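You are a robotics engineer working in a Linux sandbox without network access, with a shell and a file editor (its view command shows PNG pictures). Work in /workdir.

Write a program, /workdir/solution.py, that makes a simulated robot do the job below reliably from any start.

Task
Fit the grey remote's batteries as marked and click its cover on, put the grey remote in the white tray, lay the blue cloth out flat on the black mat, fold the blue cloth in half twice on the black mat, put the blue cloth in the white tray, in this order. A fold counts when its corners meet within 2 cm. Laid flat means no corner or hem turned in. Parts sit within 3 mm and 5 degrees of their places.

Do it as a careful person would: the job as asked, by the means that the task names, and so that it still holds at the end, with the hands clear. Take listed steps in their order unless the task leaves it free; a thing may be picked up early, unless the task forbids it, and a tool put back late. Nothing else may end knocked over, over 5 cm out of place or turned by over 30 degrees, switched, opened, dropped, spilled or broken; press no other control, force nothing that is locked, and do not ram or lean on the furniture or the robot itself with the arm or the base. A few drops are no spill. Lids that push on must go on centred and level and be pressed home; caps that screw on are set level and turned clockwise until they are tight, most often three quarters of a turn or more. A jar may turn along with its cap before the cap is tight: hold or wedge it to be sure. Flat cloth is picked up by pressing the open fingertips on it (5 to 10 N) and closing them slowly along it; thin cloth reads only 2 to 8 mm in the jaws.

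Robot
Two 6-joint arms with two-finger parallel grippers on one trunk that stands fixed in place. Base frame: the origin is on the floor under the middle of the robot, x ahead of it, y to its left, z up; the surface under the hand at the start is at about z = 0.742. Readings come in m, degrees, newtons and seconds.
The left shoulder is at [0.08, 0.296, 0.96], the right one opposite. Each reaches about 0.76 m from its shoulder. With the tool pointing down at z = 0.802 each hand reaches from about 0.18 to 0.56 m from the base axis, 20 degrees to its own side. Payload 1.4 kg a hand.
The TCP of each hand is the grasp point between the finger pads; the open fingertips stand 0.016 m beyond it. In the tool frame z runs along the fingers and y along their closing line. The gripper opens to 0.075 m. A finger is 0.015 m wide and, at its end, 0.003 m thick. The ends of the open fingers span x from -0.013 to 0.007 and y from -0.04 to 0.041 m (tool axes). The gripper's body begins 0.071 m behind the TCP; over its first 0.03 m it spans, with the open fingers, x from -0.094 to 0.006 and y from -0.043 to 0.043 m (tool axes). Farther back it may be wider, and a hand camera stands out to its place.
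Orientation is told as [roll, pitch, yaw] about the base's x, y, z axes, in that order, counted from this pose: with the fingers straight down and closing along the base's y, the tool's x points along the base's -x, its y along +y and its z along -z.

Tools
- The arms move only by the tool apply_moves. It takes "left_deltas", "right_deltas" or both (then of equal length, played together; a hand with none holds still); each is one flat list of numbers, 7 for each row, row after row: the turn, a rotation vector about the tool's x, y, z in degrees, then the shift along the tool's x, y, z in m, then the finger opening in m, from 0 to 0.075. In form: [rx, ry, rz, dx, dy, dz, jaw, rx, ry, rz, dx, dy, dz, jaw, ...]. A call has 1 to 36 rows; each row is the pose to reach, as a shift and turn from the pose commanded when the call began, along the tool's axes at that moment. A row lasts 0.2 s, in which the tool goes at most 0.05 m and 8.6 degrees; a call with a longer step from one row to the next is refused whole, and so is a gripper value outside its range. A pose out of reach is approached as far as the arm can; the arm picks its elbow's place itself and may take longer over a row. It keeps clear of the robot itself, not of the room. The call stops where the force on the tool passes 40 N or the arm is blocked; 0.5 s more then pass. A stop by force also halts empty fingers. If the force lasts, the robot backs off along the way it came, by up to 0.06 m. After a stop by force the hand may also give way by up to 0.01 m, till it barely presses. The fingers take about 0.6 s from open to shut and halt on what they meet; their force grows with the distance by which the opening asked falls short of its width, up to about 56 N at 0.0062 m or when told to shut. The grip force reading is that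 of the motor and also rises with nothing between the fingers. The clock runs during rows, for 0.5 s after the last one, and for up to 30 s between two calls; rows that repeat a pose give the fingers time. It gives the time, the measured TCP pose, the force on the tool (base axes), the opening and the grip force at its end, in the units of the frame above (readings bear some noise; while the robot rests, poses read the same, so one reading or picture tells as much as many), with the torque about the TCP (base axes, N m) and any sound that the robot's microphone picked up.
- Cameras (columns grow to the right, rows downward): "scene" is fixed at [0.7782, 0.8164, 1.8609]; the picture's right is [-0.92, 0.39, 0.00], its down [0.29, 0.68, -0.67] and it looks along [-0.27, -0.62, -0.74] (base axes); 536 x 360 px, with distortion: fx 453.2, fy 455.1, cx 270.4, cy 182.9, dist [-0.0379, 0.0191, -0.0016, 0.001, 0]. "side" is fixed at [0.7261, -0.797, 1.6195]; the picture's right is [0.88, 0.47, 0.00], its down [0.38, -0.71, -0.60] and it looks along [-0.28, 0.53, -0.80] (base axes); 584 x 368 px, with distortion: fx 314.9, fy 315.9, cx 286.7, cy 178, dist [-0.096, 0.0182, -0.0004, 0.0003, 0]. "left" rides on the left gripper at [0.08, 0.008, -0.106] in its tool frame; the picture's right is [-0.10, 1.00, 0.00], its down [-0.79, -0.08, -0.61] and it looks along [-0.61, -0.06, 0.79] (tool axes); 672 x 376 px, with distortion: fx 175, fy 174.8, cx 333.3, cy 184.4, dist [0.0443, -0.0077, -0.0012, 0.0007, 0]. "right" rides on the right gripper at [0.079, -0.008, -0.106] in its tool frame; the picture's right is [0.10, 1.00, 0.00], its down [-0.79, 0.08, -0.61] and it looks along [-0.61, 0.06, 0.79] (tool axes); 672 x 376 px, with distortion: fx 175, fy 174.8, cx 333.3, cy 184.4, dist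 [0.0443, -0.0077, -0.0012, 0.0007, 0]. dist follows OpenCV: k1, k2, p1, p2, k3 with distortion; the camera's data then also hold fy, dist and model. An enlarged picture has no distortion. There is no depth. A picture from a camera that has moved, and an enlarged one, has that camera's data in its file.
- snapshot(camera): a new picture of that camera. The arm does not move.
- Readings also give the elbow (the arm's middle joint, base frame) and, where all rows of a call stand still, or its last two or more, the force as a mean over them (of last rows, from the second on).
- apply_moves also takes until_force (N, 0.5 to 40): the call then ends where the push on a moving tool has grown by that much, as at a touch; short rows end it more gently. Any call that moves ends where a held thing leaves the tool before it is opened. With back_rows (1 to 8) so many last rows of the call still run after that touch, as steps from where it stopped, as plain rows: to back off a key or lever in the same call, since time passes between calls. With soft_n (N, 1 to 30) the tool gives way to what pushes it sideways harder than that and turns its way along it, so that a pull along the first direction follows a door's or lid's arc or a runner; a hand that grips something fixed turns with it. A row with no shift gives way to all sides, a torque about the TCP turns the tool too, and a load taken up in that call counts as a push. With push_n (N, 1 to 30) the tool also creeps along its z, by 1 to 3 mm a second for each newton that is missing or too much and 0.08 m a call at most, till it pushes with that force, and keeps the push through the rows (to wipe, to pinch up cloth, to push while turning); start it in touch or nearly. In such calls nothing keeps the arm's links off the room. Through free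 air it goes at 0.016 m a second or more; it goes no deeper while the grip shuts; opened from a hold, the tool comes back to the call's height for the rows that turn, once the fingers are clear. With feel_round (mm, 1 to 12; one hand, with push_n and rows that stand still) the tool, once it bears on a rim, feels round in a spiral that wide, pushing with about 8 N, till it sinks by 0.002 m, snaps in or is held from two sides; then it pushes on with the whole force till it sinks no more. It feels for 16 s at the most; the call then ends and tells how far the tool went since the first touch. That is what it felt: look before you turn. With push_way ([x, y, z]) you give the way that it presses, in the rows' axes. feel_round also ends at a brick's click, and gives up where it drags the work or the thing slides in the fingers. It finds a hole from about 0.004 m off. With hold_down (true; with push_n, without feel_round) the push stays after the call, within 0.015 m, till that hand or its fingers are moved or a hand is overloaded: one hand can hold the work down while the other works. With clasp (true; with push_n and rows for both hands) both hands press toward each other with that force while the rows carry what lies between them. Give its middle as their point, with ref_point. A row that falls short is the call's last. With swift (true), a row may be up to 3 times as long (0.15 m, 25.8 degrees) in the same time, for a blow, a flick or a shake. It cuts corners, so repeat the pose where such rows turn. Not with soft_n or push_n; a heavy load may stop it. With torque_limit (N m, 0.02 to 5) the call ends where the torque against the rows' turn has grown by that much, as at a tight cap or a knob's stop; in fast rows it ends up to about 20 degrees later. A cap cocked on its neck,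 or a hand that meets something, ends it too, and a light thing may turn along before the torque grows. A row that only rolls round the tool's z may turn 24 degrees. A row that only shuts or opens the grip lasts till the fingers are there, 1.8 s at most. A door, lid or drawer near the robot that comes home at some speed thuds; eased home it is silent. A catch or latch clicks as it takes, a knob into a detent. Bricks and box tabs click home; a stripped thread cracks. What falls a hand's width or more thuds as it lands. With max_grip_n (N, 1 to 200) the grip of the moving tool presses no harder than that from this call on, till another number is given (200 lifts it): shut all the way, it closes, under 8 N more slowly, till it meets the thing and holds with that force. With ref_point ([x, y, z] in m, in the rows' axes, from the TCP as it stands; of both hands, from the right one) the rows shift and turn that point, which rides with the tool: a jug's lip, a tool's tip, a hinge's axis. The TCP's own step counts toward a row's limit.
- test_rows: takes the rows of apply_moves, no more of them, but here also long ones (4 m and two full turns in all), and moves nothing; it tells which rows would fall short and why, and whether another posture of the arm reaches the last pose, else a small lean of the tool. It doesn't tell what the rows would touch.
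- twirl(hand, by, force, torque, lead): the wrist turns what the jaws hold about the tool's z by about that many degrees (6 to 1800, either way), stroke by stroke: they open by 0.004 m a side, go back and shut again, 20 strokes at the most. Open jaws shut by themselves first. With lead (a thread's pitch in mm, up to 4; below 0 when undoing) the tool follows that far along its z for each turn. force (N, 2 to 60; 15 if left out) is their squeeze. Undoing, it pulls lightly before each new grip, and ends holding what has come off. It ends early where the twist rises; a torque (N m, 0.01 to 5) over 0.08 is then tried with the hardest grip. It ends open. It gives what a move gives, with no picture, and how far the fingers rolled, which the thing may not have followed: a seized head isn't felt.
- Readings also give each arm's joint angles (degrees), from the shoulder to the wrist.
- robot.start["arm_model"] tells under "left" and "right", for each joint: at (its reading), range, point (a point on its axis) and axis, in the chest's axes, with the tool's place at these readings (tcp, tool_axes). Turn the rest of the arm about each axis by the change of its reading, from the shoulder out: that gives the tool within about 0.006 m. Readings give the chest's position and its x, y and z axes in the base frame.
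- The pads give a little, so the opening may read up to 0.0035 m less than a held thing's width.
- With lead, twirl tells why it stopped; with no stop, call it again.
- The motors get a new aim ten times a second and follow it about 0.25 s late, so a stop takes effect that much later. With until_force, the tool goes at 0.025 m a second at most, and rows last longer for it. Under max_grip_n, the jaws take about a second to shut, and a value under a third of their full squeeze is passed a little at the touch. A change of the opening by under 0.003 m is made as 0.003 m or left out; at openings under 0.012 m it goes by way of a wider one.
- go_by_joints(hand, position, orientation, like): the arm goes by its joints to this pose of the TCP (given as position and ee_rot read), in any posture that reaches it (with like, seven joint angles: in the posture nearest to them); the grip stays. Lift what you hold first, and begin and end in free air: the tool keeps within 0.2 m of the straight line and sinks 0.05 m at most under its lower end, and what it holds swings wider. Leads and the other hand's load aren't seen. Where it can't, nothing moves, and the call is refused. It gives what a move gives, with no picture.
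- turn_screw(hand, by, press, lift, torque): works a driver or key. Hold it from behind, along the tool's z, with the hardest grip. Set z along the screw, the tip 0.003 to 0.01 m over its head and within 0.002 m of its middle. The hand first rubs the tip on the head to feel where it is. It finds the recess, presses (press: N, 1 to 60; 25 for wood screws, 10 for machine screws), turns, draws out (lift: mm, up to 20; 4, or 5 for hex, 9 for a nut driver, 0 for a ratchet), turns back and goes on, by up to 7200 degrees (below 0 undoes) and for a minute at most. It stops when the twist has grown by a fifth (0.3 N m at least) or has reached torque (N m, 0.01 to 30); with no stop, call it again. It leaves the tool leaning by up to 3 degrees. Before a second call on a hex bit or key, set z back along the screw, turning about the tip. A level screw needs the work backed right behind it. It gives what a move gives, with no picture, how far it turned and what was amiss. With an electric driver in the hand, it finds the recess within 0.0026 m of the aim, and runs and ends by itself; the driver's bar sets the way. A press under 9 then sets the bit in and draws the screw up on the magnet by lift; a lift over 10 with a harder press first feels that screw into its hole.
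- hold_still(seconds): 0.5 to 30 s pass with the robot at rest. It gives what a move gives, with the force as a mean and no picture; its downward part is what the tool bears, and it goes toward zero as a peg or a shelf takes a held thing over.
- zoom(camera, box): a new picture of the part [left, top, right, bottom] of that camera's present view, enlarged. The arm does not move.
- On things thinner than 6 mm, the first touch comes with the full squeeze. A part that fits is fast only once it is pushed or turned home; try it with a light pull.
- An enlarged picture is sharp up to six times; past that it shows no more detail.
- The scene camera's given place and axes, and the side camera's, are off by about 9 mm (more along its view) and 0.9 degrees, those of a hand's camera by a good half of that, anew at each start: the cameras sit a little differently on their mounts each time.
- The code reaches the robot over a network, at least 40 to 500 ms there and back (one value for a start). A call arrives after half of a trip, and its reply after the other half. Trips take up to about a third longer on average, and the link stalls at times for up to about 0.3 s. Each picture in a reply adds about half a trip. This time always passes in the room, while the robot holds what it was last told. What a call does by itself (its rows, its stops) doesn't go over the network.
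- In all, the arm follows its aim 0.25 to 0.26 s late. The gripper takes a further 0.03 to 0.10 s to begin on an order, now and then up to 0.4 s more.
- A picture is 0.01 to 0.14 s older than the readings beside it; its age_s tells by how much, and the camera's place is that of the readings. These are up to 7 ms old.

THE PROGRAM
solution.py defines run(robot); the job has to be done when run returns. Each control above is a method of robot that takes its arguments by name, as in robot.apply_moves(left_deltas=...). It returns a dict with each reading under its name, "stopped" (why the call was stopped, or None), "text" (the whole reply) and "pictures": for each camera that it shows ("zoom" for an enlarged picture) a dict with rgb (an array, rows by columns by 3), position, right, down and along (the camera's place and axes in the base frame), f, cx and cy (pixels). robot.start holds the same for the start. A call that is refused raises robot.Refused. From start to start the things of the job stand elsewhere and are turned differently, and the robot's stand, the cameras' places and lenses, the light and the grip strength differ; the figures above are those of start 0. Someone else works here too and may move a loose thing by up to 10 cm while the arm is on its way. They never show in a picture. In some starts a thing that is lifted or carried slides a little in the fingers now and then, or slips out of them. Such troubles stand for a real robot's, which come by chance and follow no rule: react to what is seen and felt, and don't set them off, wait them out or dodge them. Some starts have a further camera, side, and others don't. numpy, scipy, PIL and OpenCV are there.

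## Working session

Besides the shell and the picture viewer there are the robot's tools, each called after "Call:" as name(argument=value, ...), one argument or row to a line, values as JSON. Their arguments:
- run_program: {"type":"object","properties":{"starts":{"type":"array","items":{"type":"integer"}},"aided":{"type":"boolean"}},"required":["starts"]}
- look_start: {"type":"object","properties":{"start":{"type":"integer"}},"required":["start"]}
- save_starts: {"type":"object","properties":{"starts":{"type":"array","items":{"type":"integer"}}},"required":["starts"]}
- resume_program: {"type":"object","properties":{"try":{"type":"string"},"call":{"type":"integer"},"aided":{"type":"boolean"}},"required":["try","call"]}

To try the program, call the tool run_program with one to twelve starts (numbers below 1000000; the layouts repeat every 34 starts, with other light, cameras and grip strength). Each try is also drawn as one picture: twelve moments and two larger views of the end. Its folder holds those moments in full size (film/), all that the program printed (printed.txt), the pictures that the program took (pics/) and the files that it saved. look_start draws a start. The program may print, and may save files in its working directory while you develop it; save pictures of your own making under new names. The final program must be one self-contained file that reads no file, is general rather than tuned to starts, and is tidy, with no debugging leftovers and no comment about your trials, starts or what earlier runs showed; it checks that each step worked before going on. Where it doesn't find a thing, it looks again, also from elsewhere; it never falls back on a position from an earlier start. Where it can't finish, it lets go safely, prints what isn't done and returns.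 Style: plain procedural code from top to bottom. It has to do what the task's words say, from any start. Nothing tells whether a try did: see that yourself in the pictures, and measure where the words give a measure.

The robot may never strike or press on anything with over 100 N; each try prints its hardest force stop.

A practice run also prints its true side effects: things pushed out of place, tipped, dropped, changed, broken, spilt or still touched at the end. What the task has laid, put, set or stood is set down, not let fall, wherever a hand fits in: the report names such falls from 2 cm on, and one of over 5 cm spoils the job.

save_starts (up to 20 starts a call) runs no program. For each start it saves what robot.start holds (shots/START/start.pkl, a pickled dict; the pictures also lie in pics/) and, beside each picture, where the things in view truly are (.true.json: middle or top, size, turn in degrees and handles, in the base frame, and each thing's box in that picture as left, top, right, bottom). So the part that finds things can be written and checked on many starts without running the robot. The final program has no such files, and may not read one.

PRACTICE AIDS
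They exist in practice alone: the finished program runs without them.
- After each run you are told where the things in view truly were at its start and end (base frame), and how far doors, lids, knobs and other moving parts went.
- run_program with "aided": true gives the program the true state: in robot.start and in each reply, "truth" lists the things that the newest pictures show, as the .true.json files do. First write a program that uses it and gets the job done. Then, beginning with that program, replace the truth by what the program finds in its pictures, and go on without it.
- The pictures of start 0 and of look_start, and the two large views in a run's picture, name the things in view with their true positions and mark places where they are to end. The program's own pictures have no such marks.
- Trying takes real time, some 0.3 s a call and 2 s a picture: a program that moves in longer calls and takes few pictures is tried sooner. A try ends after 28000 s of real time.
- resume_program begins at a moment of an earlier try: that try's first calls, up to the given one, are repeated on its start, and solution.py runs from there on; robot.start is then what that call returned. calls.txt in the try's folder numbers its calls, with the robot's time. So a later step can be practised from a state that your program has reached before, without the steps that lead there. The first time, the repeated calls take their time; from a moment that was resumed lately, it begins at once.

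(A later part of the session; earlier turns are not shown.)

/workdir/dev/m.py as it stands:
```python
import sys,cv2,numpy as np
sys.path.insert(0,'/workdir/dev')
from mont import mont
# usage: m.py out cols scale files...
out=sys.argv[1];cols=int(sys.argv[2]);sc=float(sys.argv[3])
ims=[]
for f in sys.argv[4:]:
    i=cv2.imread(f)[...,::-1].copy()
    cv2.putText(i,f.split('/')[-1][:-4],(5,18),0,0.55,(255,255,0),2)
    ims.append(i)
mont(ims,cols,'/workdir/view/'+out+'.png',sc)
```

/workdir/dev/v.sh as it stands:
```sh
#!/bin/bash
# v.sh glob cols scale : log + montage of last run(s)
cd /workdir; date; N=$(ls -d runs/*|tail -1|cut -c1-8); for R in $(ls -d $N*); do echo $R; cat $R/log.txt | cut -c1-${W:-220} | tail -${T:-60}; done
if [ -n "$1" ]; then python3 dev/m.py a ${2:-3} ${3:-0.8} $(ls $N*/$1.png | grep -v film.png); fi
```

```bash
cd /workdir; W=230 T=70 dev/v.sh | cut -c13-
```

```text
4:08:29 UTC 2026
rt0
 arr err [-1.5  0.9 -4.3] cmd-q [ 0.33  0.11  0.74 -0.46  0.42  0.59] q-goal [-0.17  1.11  0.09 -0.15  0.01 -0.14]
 down40 err [-5.9  1.3 -2.7] cmd-q [ 0.28  0.54  0.59 -1.31  0.46  0.57] q-goal [-0.14  0.68  0.24  0.7   0.01 -0.14]
 rest err [-3.1  1.  -3.2] cmd-q [ 0.31  0.52  0.63 -0.62  0.42  0.57] q-goal [-0.14  0.7   0.24  0.01  0.01 -0.14]
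 down16 err [-5.2  1.3 -3.2] cmd-q [ 0.29  0.58  0.44 -0.85  0.37  0.56] q-goal [-0.13  0.64  0.39  0.24  0.06 -0.11]
 down8 slow err [-5.2  1.2 -4.3] cmd-q [ 0.27  0.17  0.56 -0.77 -0.54  0.45] q-goal [-0.11  1.05  0.27  0.16  0.06 -0.  ]
 (0.001, 0) err [ 4.8 -0.3  2.9] cmd-q [ 0.25 -0.7  -0.86 -0.25 -0.35  0.44] q-goal [-0.09 -0.67 -0.22 -0.36 -0.04  0.03]
 (0.001, 0) err [-0.2  0.1 -1.5] cmd-q [ 0.31  0.78 -0.81  0.76 -0.47  0.38] q-goal [-0.07  0.44 -0.03 -0.15 -0.05  0.12]
 (-0.001, 0) err [-0.4  0.6  1. ] cmd-q [ 0.26 -1.08  0.78  0.42  0.41 -0.23] q-goal [-0.09 -0.29  0.05  0.19  0.02 -0.22]
 (-0.001, 0) err [-2.5  0.9 -2.1] cmd-q [ 0.27  0.79  0.62 -0.58  0.38  0.71] q-goal [-0.11  0.43  0.21 -0.03  0.04 -0.25]
 (0, 0.001) err [ 3.5 -0.5  0.9] cmd-q [-0.22 -1.15 -0.94 -0.12  0.44  0.44] q-goal [ 0.06 -0.22 -0.14 -0.48  0.01 -0.01]
 (0, 0.001) err [-2.5 -0.2 -3.7] cmd-q [-0.31  0.36  0.67  0.86  0.3  -0.47] q-goal [ 0.15  0.86  0.16 -0.25  0.06  0.02]
 (0, -0.001) err [ 3.  -0.4  1.7] cmd-q [ 0.13 -1.04 -0.87  0.76  0.39  0.32] q-goal [ 0.03 -0.33 -0.21 -0.15  0.05  0.13]
 (0, -0.001) err [-4.2 -0.2 -1.8] cmd-q [-0.03  0.84  0.6   0.24  0.28  0.22] q-goal [0.19 0.38 0.23 0.37 0.06 0.23]
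 arr err [0.9 0.  0.7] cmd-q [-0.22  1.17 -0.81  0.5   0.12  0.61] q-goal [ 0.06  0.05 -0.27  0.11  0.11 -0.16]
 down40 err [-4.1 -0.4 -3. ] cmd-q [-0.18  1.02  0.33 -0.75 -0.52  0.29] q-goal [0.03 0.2  0.5  0.14 0.11 0.16]
 rest err [-2.8 -0.3 -3.4] cmd-q [-0.22  0.93  0.39 -0.43 -0.5   0.25] q-goal [ 0.03  0.29  0.48 -0.18  0.08  0.21]
 down16 err [-3.1 -0.5 -2.8] cmd-q [-0.15  0.86  0.59 -0.77 -0.43 -0.5 ] q-goal [0.02 0.36 0.24 0.16 0.01 0.05]
 down8 slow err [-2.5 -0.5 -1.9] cmd-q [-0.17  1.17  0.37 -0.45 -0.39 -0.49] q-goal [ 0.02  0.05  0.46 -0.16 -0.03  0.06]
 (0.001, 0) err [-0.3 -0.2 -2. ] cmd-q [-0.17  0.89 -1.14  0.86 -0.38 -0.29] q-goal [ 0.    0.33  0.06 -0.25 -0.05 -0.12]
 (0.001, 0) err [1.7 0.1 0.7] cmd-q [-0.16 -1.41 -0.83  0.62  0.58  0.28] q-goal [-0.01  0.04 -0.25 -0.01 -0.07  0.17]
 (-0.001, 0) err [-0.2  0.1 -0.4] cmd-q [-0.16 -1.45  0.84 -0.66  0.37 -0.63] q-goal [ 0.    0.08 -0.01  0.05  0.06  0.18]
 (-0.001, 0) err [-0.2 -0.  -1. ] cmd-q [-0.18 -1.61  0.93 -0.69  0.36 -0.57] q-goal [ 0.02  0.24 -0.1   0.08  0.05  0.12]
 (0, 0.001) err [-0.6 -0.9 -0.9] cmd-q [-0.31 -1.54  0.84 -0.69  0.36 -0.66] q-goal [ 0.15  0.17 -0.01  0.08  0.03  0.21]
 (0, 0.001) err [-1.6 -1.4 -0.7] cmd-q [-0.37 -1.27  0.49 -0.5   0.36 -0.63] q-goal [ 0.21 -0.1   0.36 -0.11  0.01  0.18]
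 (0, -0.001) err [ 0.2 -0.2 -0. ] cmd-q [-0.16  1.18 -1.02  0.63  0.36 -0.25] q-goal [ 0.04  0.04 -0.06 -0.02 -0.   -0.19]
 (0, -0.001) err [-4.3  0.1 -1.5] cmd-q [ 0.27 -1.22  0.16  0.55  0.44  0.33] q-goal [-0.11 -0.15  0.67  0.06 -0.02  0.12]
 arr err [ 0.4 -0.6  0.1] cmd-q [ 0.16  1.33 -1.22  0.91 -0.32 -0.59] q-goal [ 0.   -0.11  0.14 -0.3  -0.07  0.14]
 down40 err [-1.7  1.6 -1.3] cmd-q [ 0.21  0.96  0.97 -1.19  0.52 -0.56] q-goal [-0.05  0.26 -0.14  0.58 -0.07  0.05]
 rest err [-0.5  0.7 -1.7] cmd-q [ 0.22  0.98  0.89 -0.72  0.54 -0.57] q-goal [-0.05  0.26 -0.06  0.11 -0.07  0.05]
 down16 err [-1.7  0.7 -1.4] cmd-q [ 0.09  1.02  0.84 -0.93  0.48 -0.49] q-goal [ 0.05  0.2  -0.01  0.32 -0.04  0.03]
 down8 slow err [-1.   0.3 -0.2] cmd-q [ 0.22  1.42  0.42 -0.41  0.44 -0.38] q-goal [ 0.04 -0.2   0.41 -0.2  -0.04 -0.05]
 (0.001, 0) err [-1.1  0.6 -1.5] cmd-q [-0.19  1.18 -1.38  0.77  0.37 -0.34] q-goal [ 0.03  0.04  0.3  -0.16  0.   -0.02]
 (0.001, 0) err [-0.7 -0.4 -0.4] cmd-q [-0.31  1.37 -1.4   0.88  0.32 -0.47] q-goal [ 0.11 -0.13  0.32 -0.27  0.04  0.02]
 (-0.001, 0) err [ 0.4 -0.5 -0.1] cmd-q [-0.16  1.23 -1.02  0.71  0.42  0.55] q-goal [ 0.03  0.05 -0.05 -0.1   0.02 -0.06]
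 (-0.001, 0) err [-1.7  1.8 -1.9] cmd-q [-0.18 -1.55  0.65  0.48  0.34  0.24] q-goal [-0.05  0.18  0.18  0.18  0.    0.21]
 (0, 0.001) err [-1.6  0.7 -1.9] cmd-q [-0.17 -1.65  0.87 -0.88  0.41 -0.55] q-goal [ 0.06  0.28 -0.04  0.27 -0.01  0.1 ]
 (0, 0.001) err [-1.2 -0.1 -2. ] cmd-q [-0.26 -1.73  0.98 -0.84  0.38 -0.4 ] q-goal [ 0.1   0.36 -0.15  0.23 -0.03 -0.05]
 (0, -0.001) err [ 0.1 -0.1 -1.6] cmd-q [-0.15 -1.6  -1.05 -0.46  0.42  0.39] q-goal [-0.01  0.23 -0.03 -0.15 -0.05  0.06]
 (0, -0.001) err [ 1.9 -0.7  0.7] cmd-q [ 0.26 -1.45 -0.74  0.66  0.54  0.39] q-goal [-0.1   0.08 -0.34 -0.05 -0.06 -0.04]
```

```bash
cd /workdir; wc -l src/*.py dev/*.py; cat src/10_arm.py
```

```text
  238 src/10_arm.py
  225 src/20_motion.py
  306 src/30_camera.py
  149 src/40_parts.py
  215 src/50_remote.py
  229 dev/c0.py
   43 dev/cal1.py
   47 dev/cal2.py
   16 dev/cal3.py
   59 dev/dbg.py
   13 dev/e1.py
   19 dev/e2.py
   18 dev/e3.py
   29 dev/e4.py
   19 dev/e5.py
   17 dev/e6.py
    9 dev/e7.py
   36 dev/e8.py
   13 dev/e9.py
   18 dev/kin.py
  112 dev/lib0.py
   11 dev/m.py
   18 dev/mont.py
    7 dev/off.py
   13 dev/summ.py
   29 dev/t.py
   20 dev/t2.py
 1928 total
"""Fit the remote's batteries and cover, then spread, fold and stow the cloth.

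Poses are 4 x 4 matrices in the base frame, lengths are metres and angles degrees.
"""
from types import SimpleNamespace

import cv2
import numpy as np
from scipy.ndimage import map_coordinates
from scipy.optimize import least_squares
from scipy.spatial.transform import Rotation

HANDS = ("left", "right")
SIDE = {"left": 1, "right": -1}
OTHER = {"left": "right", "right": "left"}
X, Y, Z = np.eye(3)

MAT_Z = 0.742
TABLE_Z = 0.740
MAT_SIZE = 0.42
TIP = 0.016  # the fingertips stand this far beyond the TCP
OPEN = 0.075

S = SimpleNamespace()  # what is known about the robot and the room during one run


class Failed(Exception):
    """A step cannot be done as planned."""


# ---------------------------------------------------------------- geometry

def unit(v):
    return np.asarray(v, float) / (np.linalg.norm(v, axis=-1, keepdims=True) + 1e-12)


def wrap(angle, period=360):
    return (angle + period / 2) % period - period / 2


def heading(v):
    return np.degrees(np.arctan2(v[1], v[0]))


def way(angle):
    return np.array([np.cos(np.radians(angle)), np.sin(np.radians(angle)), 0.0])


def at_height(point, z):
    return np.array([point[0], point[1], z])


def shift(*offset):
    pose = np.eye(4)
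    pose[:3, 3] = np.ravel(offset)
    return pose


def turn(axis, angle):
    """Rotation about the x (0), y (1) or z (2) axis."""
    c, s = np.cos(np.radians(angle)), np.sin(np.radians(angle))
    i, j = (axis + 1) % 3, (axis + 2) % 3
    pose = np.eye(4)
    pose[i, i], pose[i, j], pose[j, i], pose[j, j] = c, -s, s, c
    return pose


def twist(vector):
    pose = np.eye(4)
    pose[:3, :3] = cv2.Rodrigues(np.radians(np.asarray(vector, float)))[0]
    return pose


def twist_of(pose):
    return Rotation.from_matrix(pose[:3, :3]).as_rotvec(degrees=True)


def nudge(step):
    """Pose from three shifts in mm and a rotation vector in degrees."""
    return shift(np.asarray(step[:3]) / 1000) @ twist(step[3:6])


def inv(pose):
    return np.linalg.inv(pose)


def carry(pose, points):
    return np.asarray(points) @ pose[:3, :3].T + pose[:3, 3]


def place(pose):
    return pose[:3, 3].copy()


def yaw_of(pose):
    return heading(pose[:3, 0])


def moved_to(pose, point):
    return shift(point - place(pose)) @ pose


def between(a, b, part):
    turned = a @ twist(twist_of(inv(a) @ b) * part)
    return moved_to(turned, place(a) + (place(b) - place(a)) * part)


def tool(point, yaw=0.0, lean=0.0, towards=None):
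    """Tool pose with the fingers down, their tips swung by `lean` in the direction `towards`."""
    axis = np.cross(way(yaw if towards is None else towards), Z)
    return shift(point) @ twist(axis * lean) @ turn(2, yaw) @ turn(1, 180)


def by_tips(pose):
    """The TCP pose that puts the fingertips where `pose` is."""
    return pose @ shift(0, 0, -TIP)


# ---------------------------------------------------------------- kinematics

SHOULDER = {hand: np.array([0.06, 0.3 * SIDE[hand], 0.96]) for hand in HANDS}
UPPER_ARM, FOREARM, WRIST, HAND = 0.264, (-0.06, 0.245), 0.074, np.array([0.044, 0, 0.1663])
PLATFORM = np.array([[-0.1, -0.44, 0.805], [0.165, 0.44, 0.86]])  # the slab that carries the arms
JOINT_LOW = np.array([-148, -88, 18, -88, 2, -118.0])
JOINT_HIGH = np.array([173, 118, 175, 88, 178, 118.0])
LINK_MASS = (1.2, 0.9, 0.45, 0.4, 0.7)
FLEX = np.array([0, 0.04, 0, 0.33, 0.85, 0.15])  # degrees per N m of load
PLAY = np.array([0.14, 0.03, 0.02, 0.04, 0.07, 0.05])  # backlash between motor and link
STIFFNESS = np.array([80, 80, 80, 10, 10, 10.0])  # N m per radian
FRICTION = np.array([[-0.3, -1.4, -1.1, -0.65, -0.5, -0.5], [0.3, 1.25, 0.85, 0.65, 0.5, 0.5]])


def chain(hand, q):
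    """Tool pose, and each joint's point and axis, at the joint angles q."""
    side = SIDE[hand]
    a = shift(SHOULDER[hand]) @ turn(2, -side * q[0])
    b = a @ shift(0.02, 0, 0) @ turn(1, q[1])
    c = b @ shift(0, 0, UPPER_ARM) @ turn(1, q[2])
    d = c @ shift(FOREARM[0], 0, FOREARM[1]) @ turn(1, q[3])
    e = d @ shift(0, 0, WRIST) @ turn(0, -side * q[4])
    pose = e @ turn(1, q[5]) @ turn(0, side * 90) @ shift(HAND)
    points = np.array([link[:3, 3] for link in (a, b, c, d, e, e)])
    axes = np.array([-side * Z, b[:3, 1], b[:3, 1], b[:3, 1], -side * d[:3, 0], e[:3, 1]])
    return pose, points, axes


def forward(hand, q):
    return chain(hand, q)[0]


def inverse(hand, pose):
    """Joint angles for a tool pose, NaN where it is too far away."""
    side = SIDE[hand]
    wrist = carry(pose, -HAND) - SHOULDER[hand]
    azimuth = heading(wrist)
    local = turn(2, -azimuth) @ pose
    pitch = np.arctan2(local[0, 2], local[2, 2]) % (2 * np.pi)
    q5 = np.degrees(np.arccos(np.clip(-side * local[1, 2], -1, 1)))
    x = np.hypot(wrist[0], wrist[1]) - 0.02 - WRIST * np.sin(pitch)
    z = wrist[2] - WRIST * np.cos(pitch)
    lower = np.hypot(*FOREARM)
    cosine = (x * x + z * z - UPPER_ARM ** 2 - lower ** 2) / (2 * UPPER_ARM * lower)
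    if abs(cosine) > 1:
        return np.full(6, np.nan)
    bend = np.arccos(cosine)
    q2 = np.degrees(np.arctan2(x, z) - np.arctan2(lower * np.sin(bend), UPPER_ARM + lower * cosine))
    q3 = np.degrees(bend + np.arctan2(-FOREARM[0], FOREARM[1]))
    pitch = np.degrees(pitch)
    rest = (turn(1, pitch) @ turn(0, -side * q5)).T @ local @ turn(0, -side * 90)
    return np.array([-side * azimuth, q2, q3, pitch - q2 - q3, q5, np.degrees(np.arctan2(rest[0, 2], rest[0, 0]))])


def weight_torque(hand, q):
    pose, points, axes = chain(hand, q)
    centres = [(points[1] + points[2]) / 2, (points[2] + points[3]) / 2, (points[3] + points[4]) / 2,
               points[4] + 0.015 * pose[:3, 2], points[4] + pose[:3, :3] @ [0.005, 0, 0.07]]
    torque = np.zeros(6)
    for link, (centre, mass) in enumerate(zip(centres, LINK_MASS)):
        arm = centre - points[:link + 2]
        torque[:link + 2] += 9.81 * mass * (axes[:link + 2, 1] * arm[:, 0] - axes[:link + 2, 0] * arm[:, 1])
    return torque


def footing(hand, errors):
    """How the arm's mount is truly displaced. errors: 6 joint offsets, 6 of the mount, 6 of the camera."""
    return shift(SHOULDER[hand]) @ nudge(errors[6:12]) @ shift(-SHOULDER[hand])


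def true_pose(hand, q, errors=None):
    errors = S.errors[hand] if errors is None else errors
    return footing(hand, errors) @ forward(hand, q + errors[:6] + FLEX * weight_torque(hand, q))


def joints_for(hand, pose):
    """The joint readings at which the tool truly stands at `pose`."""
    errors = S.errors[hand]
    q = inverse(hand, inv(footing(hand, errors)) @ pose)
    return q - errors[:6] - FLEX * weight_torque(hand, q)


def room(hand, pose):
    """Degrees left to the nearest joint limit at a pose; negative if it is out of reach."""
    q = joints_for(hand, pose)
    return -99.0 if np.isnan(q).any() else float(min((q - JOINT_LOW).min(), (JOINT_HIGH - q).min()))


def box_corners(xs, ys, zs):
    return np.array([(x, y, z) for x in xs for y in ys for z in zs], float)


def balls(hand, q):
    """The hand and the links of an arm as balls: rows of centre and radius."""
    pose, points, _ = chain(hand, q)
    body = np.vstack([np.insert(box_corners((-0.078, -0.015), (-0.027, 0.027), (-0.081, -0.125)), 3, 0.021, 1),
                      np.insert(box_corners((-0.052, 0), (-0.024, 0.024), [-0.032]), 3, 0.014, 1),
                      [(0.09, 0, -0.125, 0.02), (0.05, 0, -0.135, 0.014), (-0.044, 0, -0.166, 0.045)]])
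    joints = np.vstack([points[0] - 0.08 * Z, points[1:5]])
    links = np.vstack([np.linspace(a, b, count) for a, b, count in zip(joints, joints[1:], (3, 7, 7, 2))])
    return np.column_stack([carry(pose, body[:, :3]), body[:, 3]]), np.insert(links, 3, 0.04, 1)


def apart(a, b):
    return (np.linalg.norm(a[:, None, :3] - b[:, :3], axis=2) - a[:, 3:] - b[:, 3]).min()


def clearance(hand, pose):
    """How far the hand at a pose stays from the robot's platform, its own arm's foot and the table."""
    q, gaps = joints_for(hand, pose), []
    for body, links in (balls(hand, q), balls(hand, q + S.errors[hand][:6])):
        platform = np.linalg.norm(body[:, :3] - np.clip(body[:, :3], *PLATFORM), axis=1) - body[:, 3]
        gaps += [platform.min(), apart(body, links[:10]), (body[:, 2] - body[:, 3]).min() - MAT_Z]
    return min(gaps)


def reachable(hand, pose, margin=4):
    return room(hand, pose) > margin and clearance(hand, pose) > 0.006
```

```bash
cd /workdir; cat src/20_motion.py; cat dev/dbg.py; cat dev/b.sh dev/v.sh
```

```text
# ---------------------------------------------------------------- motion

def read_pose(hand):
    pose = shift(S.reading[hand + "_position"])
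    pose[:3, :3] = Rotation.from_euler("xyz", S.reading[hand + "_ee_rot"], degrees=True).as_matrix()
    return pose @ turn(1, 180)


def note_joints(hand, pose):
    """Keep the motor angles, and the link angles that trail them by the backlash."""
    q = inverse(hand, pose)
    S.motor[hand] = np.delete(S.reading[hand + "_joint angles"], 2) if np.isnan(q).any() or q[2] < 22 else q
    S.link[hand] = np.clip(S.link.get(hand, S.motor[hand]), S.motor[hand] - PLAY, S.motor[hand] + PLAY)


def note(reply):
    S.reading = reply
    S.heard += [line for line in reply["text"].lower().splitlines() if "sound" in line or "heard" in line]
    for hand in HANDS:
        note_joints(hand, read_pose(hand))
    return reply


def now(hand):
    return true_pose(hand, S.link[hand])


def aim(hand):
    return true_pose(hand, S.goal[hand])


def gap(hand):
    return S.reading[hand + "_finger_gap"]


def rest(seconds):
    note(S.robot.hold_still(seconds=seconds))


def line(hand, poses, step=0.03):
    """Joint angles along straight lines from the present aim through the poses."""
    path, start = [], aim(hand)
    for pose in poses:
        count = int(np.ceil(max(np.linalg.norm(place(pose) - place(start)) / step,
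                                np.linalg.norm(twist_of(inv(start) @ pose)) / 7, 1e-6)))
        path += [between(start, pose, k / count) for k in range(1, count + 1)]
        start = pose
    return track(hand, path)


def track(hand, poses):
    if min(room(hand, pose) for pose in poses) < 1:
        raise Failed(f"the {hand} hand cannot reach {np.round(place(poses[-1]), 3)}")
    return [joints_for(hand, pose) for pose in poses]


def with_friction(hand, path):
    """Commands that lead each joint by its friction, on the side to which it is going."""
    commands, last = [], S.link[hand]
    lead = np.clip(S.command[hand] - last, *S.friction[hand])
    for q in path:
        going = np.abs(q - last) > 0.06
        lead = np.where(going, np.where(q > last, S.friction[hand][1], S.friction[hand][0]), lead)
        last = np.where(going, q, last)
        commands.append(np.clip(last + lead, JOINT_LOW, JOINT_HIGH - 0.5))
    return commands


def play(commands, jaws=None, **options):
    """Send rows of joint commands, for one hand or both; False if the call was stopped."""
    count = max(len(rows) for rows in commands.values())
    rows = {hand: [] for hand in commands}
    last = {hand: S.command[hand] for hand in commands}
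    for k in range(count):
        goal = {hand: path[min(k, len(path) - 1)] for hand, path in commands.items()}
        steps = [inv(forward(hand, last[hand])) @ forward(hand, goal[hand]) for hand in commands]
        parts = int(max(max(np.linalg.norm(place(s)) / 0.045, np.linalg.norm(twist_of(s)) / 8) for s in steps)) + 1
        for hand in commands:
            jaw = (jaws or {}).get(hand, S.jaw[hand])
            jaw = jaw[min(k, len(jaw) - 1)] if np.ndim(jaw) else jaw
            rows[hand] += [(last[hand] + (goal[hand] - last[hand]) * n / parts, jaw) for n in range(1, parts + 1)]
        last = goal
    for first in range(0, len(rows[hand]), 36):
        deltas = {}
        for hand in commands:
            back = inv(forward(hand, S.command[hand]))
            steps = [(back @ forward(hand, q), jaw) for q, jaw in rows[hand][first:first + 36]]
            deltas[hand + "_deltas"] = [float(v) for step, jaw in steps for v in (*twist_of(step), *place(step), jaw)]
        reply = note(S.robot.apply_moves(**deltas, **options))
        short = bool(reply["stopped"]) or "short" in reply["text"]
        for hand in commands:
            S.command[hand], S.jaw[hand] = rows[hand][first:first + 36][-1]
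            if short or "push_n" in options:
                S.command[hand], S.goal[hand] = S.motor[hand].copy(), S.link[hand].copy()
                S.unsure.add(hand)
        if short:
            return False
    return True


def follow(paths, jaws=None, pause=0, **options):
    """Move along joint paths, then stand for `pause` rows."""
    commands = {hand: with_friction(hand, path) for hand, path in paths.items()}
    for hand, path in paths.items():
        S.goal[hand] = path[-1]
    return play({hand: rows + rows[-1:] * pause for hand, rows in commands.items()}, jaws, **options)


def go(hand, *poses, jaw=None, step=0.03, pause=0, **options):
    return follow({hand: line(hand, poses, step)}, None if jaw is None else {hand: jaw}, pause, **options)


def grip(hand, jaw, pause=0, **options):
    return play({hand: [S.command[hand]] * (1 + pause)}, {hand: jaw}, **options)


def bearing(hand, q, force):
    """The joint commands under which the soft arm, standing at q, presses its fingertips on with `force`."""
    pose, points, axes = chain(hand, q)
    give = np.degrees(np.cross(axes, carry(pose, [0, 0, TIP]) - points) @ force / STIFFNESS)
    friction = np.where(give > 0, *S.friction[hand][::-1]) * np.minimum(np.abs(give), 1) * [1, 1, 1, 0, 0, 0]
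    return q + give + friction


def resync(hand):
    """After a stop or a push the commanded pose is not known; in free air, set it anew."""
    if hand in S.unsure:
        pose = forward(hand, S.command[hand])
        angles = Rotation.from_matrix((pose @ turn(1, 180))[:3, :3]).as_euler("xyz", degrees=True)
        try:
            note(S.robot.go_by_joints(hand=hand, position=place(pose).tolist(), orientation=angles.tolist()))
            S.unsure.discard(hand)
        except S.robot.Refused:
            pass


def swing(hand, pose):
    """Joint angles from the present aim to a pose, evenly in every joint."""
    start, end = S.goal[hand], track(hand, [pose])[0]
    count = int(max(np.linalg.norm(place(pose) - place(aim(hand))) / 0.04, np.abs(end - start).max() / 7.5)) + 1
    return [start + (end - start) * k / count for k in range(1, count + 1)]


def travel(hand, pose, jaw=None, pause=0):
    """Swing to a pose through free air."""
    resync(hand)
    if not follow({hand: swing(hand, pose)}, None if jaw is None else {hand: jaw}, pause):
        raise Failed(f"the {hand} arm was stopped on its way")


def glide(hand, pose, jaw=None, pause=0, **options):
    """Like travel, but with the tool on a straight line, bent outward where the robot itself is in the way."""
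    resync(hand)
    path, start = swing(hand, pose), place(aim(hand))
    for k, q in enumerate(path[:-1]):
        station = moved_to(true_pose(hand, q), start + (place(pose) - start) * (k + 1) / len(path))
        options_here = (shift(out, 0, out / 3) @ station for out in np.arange(0, 0.09, 0.015))
        path[k] = next((joints_for(hand, option) for option in options_here if reachable(hand, option, 1)), q)
    if not follow({hand: path}, None if jaw is None else {hand: jaw}, pause, **options):
        raise Failed(f"the {hand} hand was stopped on its way")


def fingertips(hand):
    return carry(aim(hand), [0, 0, TIP])


def rise(hand, height, jaw=None):
    """Lift the fingertips to at least this height, giving way toward the shoulder at the end of the reach."""
    start = aim(hand)
    up = max(height - fingertips(hand)[2], 0)
    inward = unit(at_height(SHOULDER[hand] - place(start), 0))
    for back in np.arange(0, 0.12, 0.01):
        pose = shift(up * Z + back * inward) @ start
        if room(hand, pose) > 1.5:
            return go(hand, pose, jaw=jaw, step=0.025) if up else True
    return False


def press(hand, force, rows=6):
    """Build up a downward push where the fingertips stand, hold it a moment, and ease it off."""
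    q = S.link[hand].copy()
    parts = [*np.linspace(0.2, 1, rows), 1, 1]
    done = play({hand: [bearing(hand, q, -force * part * Z) for part in parts]})
    lowest = now(hand)
    if done:
        play({hand: [bearing(hand, q, -force * part * Z) for part in (0.5, 0.1, 0)]})
        S.goal[hand] = q
    return lowest


def settle(hand, pose, within=0.001, tries=6):
    """Bring the tool exactly to a nearby pose, learning each joint's friction on the way."""
    target = track(hand, [pose])[0]
    for _ in range(tries):
        off = inv(pose) @ now(hand)
        if np.linalg.norm(place(off)) < within and np.linalg.norm(twist_of(off)) < 1:
            return True
        before = S.link[hand]
        if not follow({hand: [target]}, pause=3):
            return False
        for joint in np.flatnonzero(np.abs(target - before) > 0.06):
            side = int(target[joint] > before[joint])
            lag = S.command[hand][joint] - S.link[hand][joint]
            S.friction[hand][side, joint] = np.clip(lag, FRICTION[side, joint] - 1, FRICTION[side, joint] + 1)
    return False


def begin(robot):
    S.__dict__.clear()
    S.robot, S.heard, S.unsure = robot, [], set(HANDS)
    S.motor, S.link, S.lens, S.mount, S.fixed, S.tint = {}, {}, {}, {}, {}, {}
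    S.errors = {hand: ERROR_MEAN.copy() for hand in HANDS}
    S.friction = {hand: FRICTION.copy() for hand in HANDS}
    note(robot.start)
    S.jaw = {hand: min(gap(hand), OPEN) for hand in HANDS}
    S.goal = {hand: S.link[hand].copy() for hand in HANDS}
    S.command = {hand: S.motor[hand].copy() for hand in HANDS}
    for name, picture in robot.start["pictures"].items():
        S.lens[name], S.tint[name] = lens_of(picture), np.ones(3, np.float32)
        if name in HANDS:
            S.mount[name] = inv(read_pose(name)) @ given_pose(picture)
        else:
            S.fixed[name] = given_pose(picture)


# ---- development helpers
import pickle, time, os, sys, traceback
np.set_printoptions(precision=4,suppress=True,linewidth=170)
T0=time.time()
def DBG(*a):
    with open('log.txt','a') as f: print('[%5.0f|%4.0f]'%(S.reading['t'],time.time()-T0),*a,file=f)
def save_state(name):
    pickle.dump({k:v for k,v in S.__dict__.items() if k not in('robot',)},open(name+'.pkl','wb'))
    DBG('STATE',name,'call',S.robot.calls)
class Spy:
    def __init__(s,robot,calls=0): s.r=robot;s.calls=calls;s.start=robot.start;s.Refused=robot.Refused;s.last=robot.start;s.truth={}; s.keep(robot.start)
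    def keep(s,r):
        for n in {t['name'] for t in r.get('truth',[])}: s.truth[n]=[t for t in r['truth'] if t['name']==n]
    def __getattr__(s,n):
        def f(**k):
            s.calls+=1;r=getattr(s.r,n)(**k);s.last=r;s.keep(r)
            if n not in('snapshot','zoom','test_rows'):
                ex=[l for l in r['text'].split('\n') if not l.startswith(('t:','left_','right_','chest','left joints','right joints'))]
                if ex: DBG('   >> call',s.calls,ex)
            return r
        return f
def load_state(robot,path,calls):
    S.__dict__.update(pickle.load(open(path,'rb')));S.robot=Spy(robot,calls)
def truth(name): return S.robot.truth.get(name)
def show(h,tag=''):
    a,n=aim(h),now(h);r=S.reading
    DBG(tag,h,'p',place(n),'err',np.round((place(n)-place(a))*1000,1),np.round(twist_of(n@inv(a)),1),'F',r[h+'_contact_force'],'gap',gap(h),r[h+'_finger_force'],'q',np.round(S.motor[h]))
def keep(view,name):
    pickle.dump(view,open(name+'.view','wb'));cv2.imwrite(name+'.png',view.rgb[...,::-1]);return view
def guard(f):
    def run(robot):
        try: f(robot)
        except Exception: DBG(traceback.format_exc())
    return run
def W(p):
    m=truth('black mat')[0]['top']; return carry(S.mat@turn(2,wrap(-yaw_of(S.mat),90)+yaw_of(S.mat))@shift(-np.array(m)),p)
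def tcorners(): return W(np.array(truth('blue cloth')[0]['own_corners']))
def tcloth(tag=''):
    c=truth('blue cloth')[0];DBG(tag,'cloth',np.round(tcorners(),3).tolist(),'open',c['lies_open'],'top',c['top_z'])
def shot(name,cam,centre,half=0.22):
    v=look_closely(cam,np.array(centre)+box_corners(*[(-half*.7,half*.7)]*3));return keep(v,name)
def overlay(view,things,name=None):
    im=view.rgb[...,::-1].copy()
    for pose,pieces in things:
        for piece in pieces:
            for p in silhouette(view,pose,piece,4)[1]:
                if np.isfinite(p).all(): cv2.circle(im,tuple(np.round(p).astype(int).tolist()),0,(0,255,255),-1)
    if name: cv2.imwrite(name+'.png',im)
    return im
NK=[0]
def keep_fit(view,things):
    NK[0]+=1;overlay(view,[(p,THINGS[n].pieces) for p,n in things],'f%02d'%NK[0])
    pickle.dump((SimpleNamespace(**{k:v for k,v in view.__dict__.items() if k!='shades'}),things),open('f%02d.view'%NK[0],'wb'))
def tparts():
    look('scene');r=truth('grey remote')[0];R=shift(r['centre'])@turn(2,r['yaw']+180)@shift(0,0,-.011)
    DBG('TRUE',[(n[:3],np.round(carry(inv(R),t['centre'])*1000).tolist(),round(wrap(t['yaw']-r['yaw']+180)),t['tilt']) for n in('red battery','battery cover') for t in truth(n) or []])
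def save_state(name):
    pickle.dump({k:v for k,v in S.__dict__.items() if k not in('robot','views')},open(name+'.pkl','wb'))
    DBG('STATE',name,'call',S.robot.calls)
#!/bin/bash
cd /workdir; cat "$@" > solution.py; python3 -m py_compile solution.py
#!/bin/bash
# v.sh glob cols scale : log + montage of last run(s)
cd /workdir; date; N=$(ls -d runs/*|tail -1|cut -c1-8); for R in $(ls -d $N*); do echo $R; cat $R/log.txt | cut -c1-${W:-220} | tail -${T:-60}; done
if [ -n "$1" ]; then python3 dev/m.py a ${2:-3} ${3:-0.8} $(ls $N*/$1.png | grep -v film.png); fi
```

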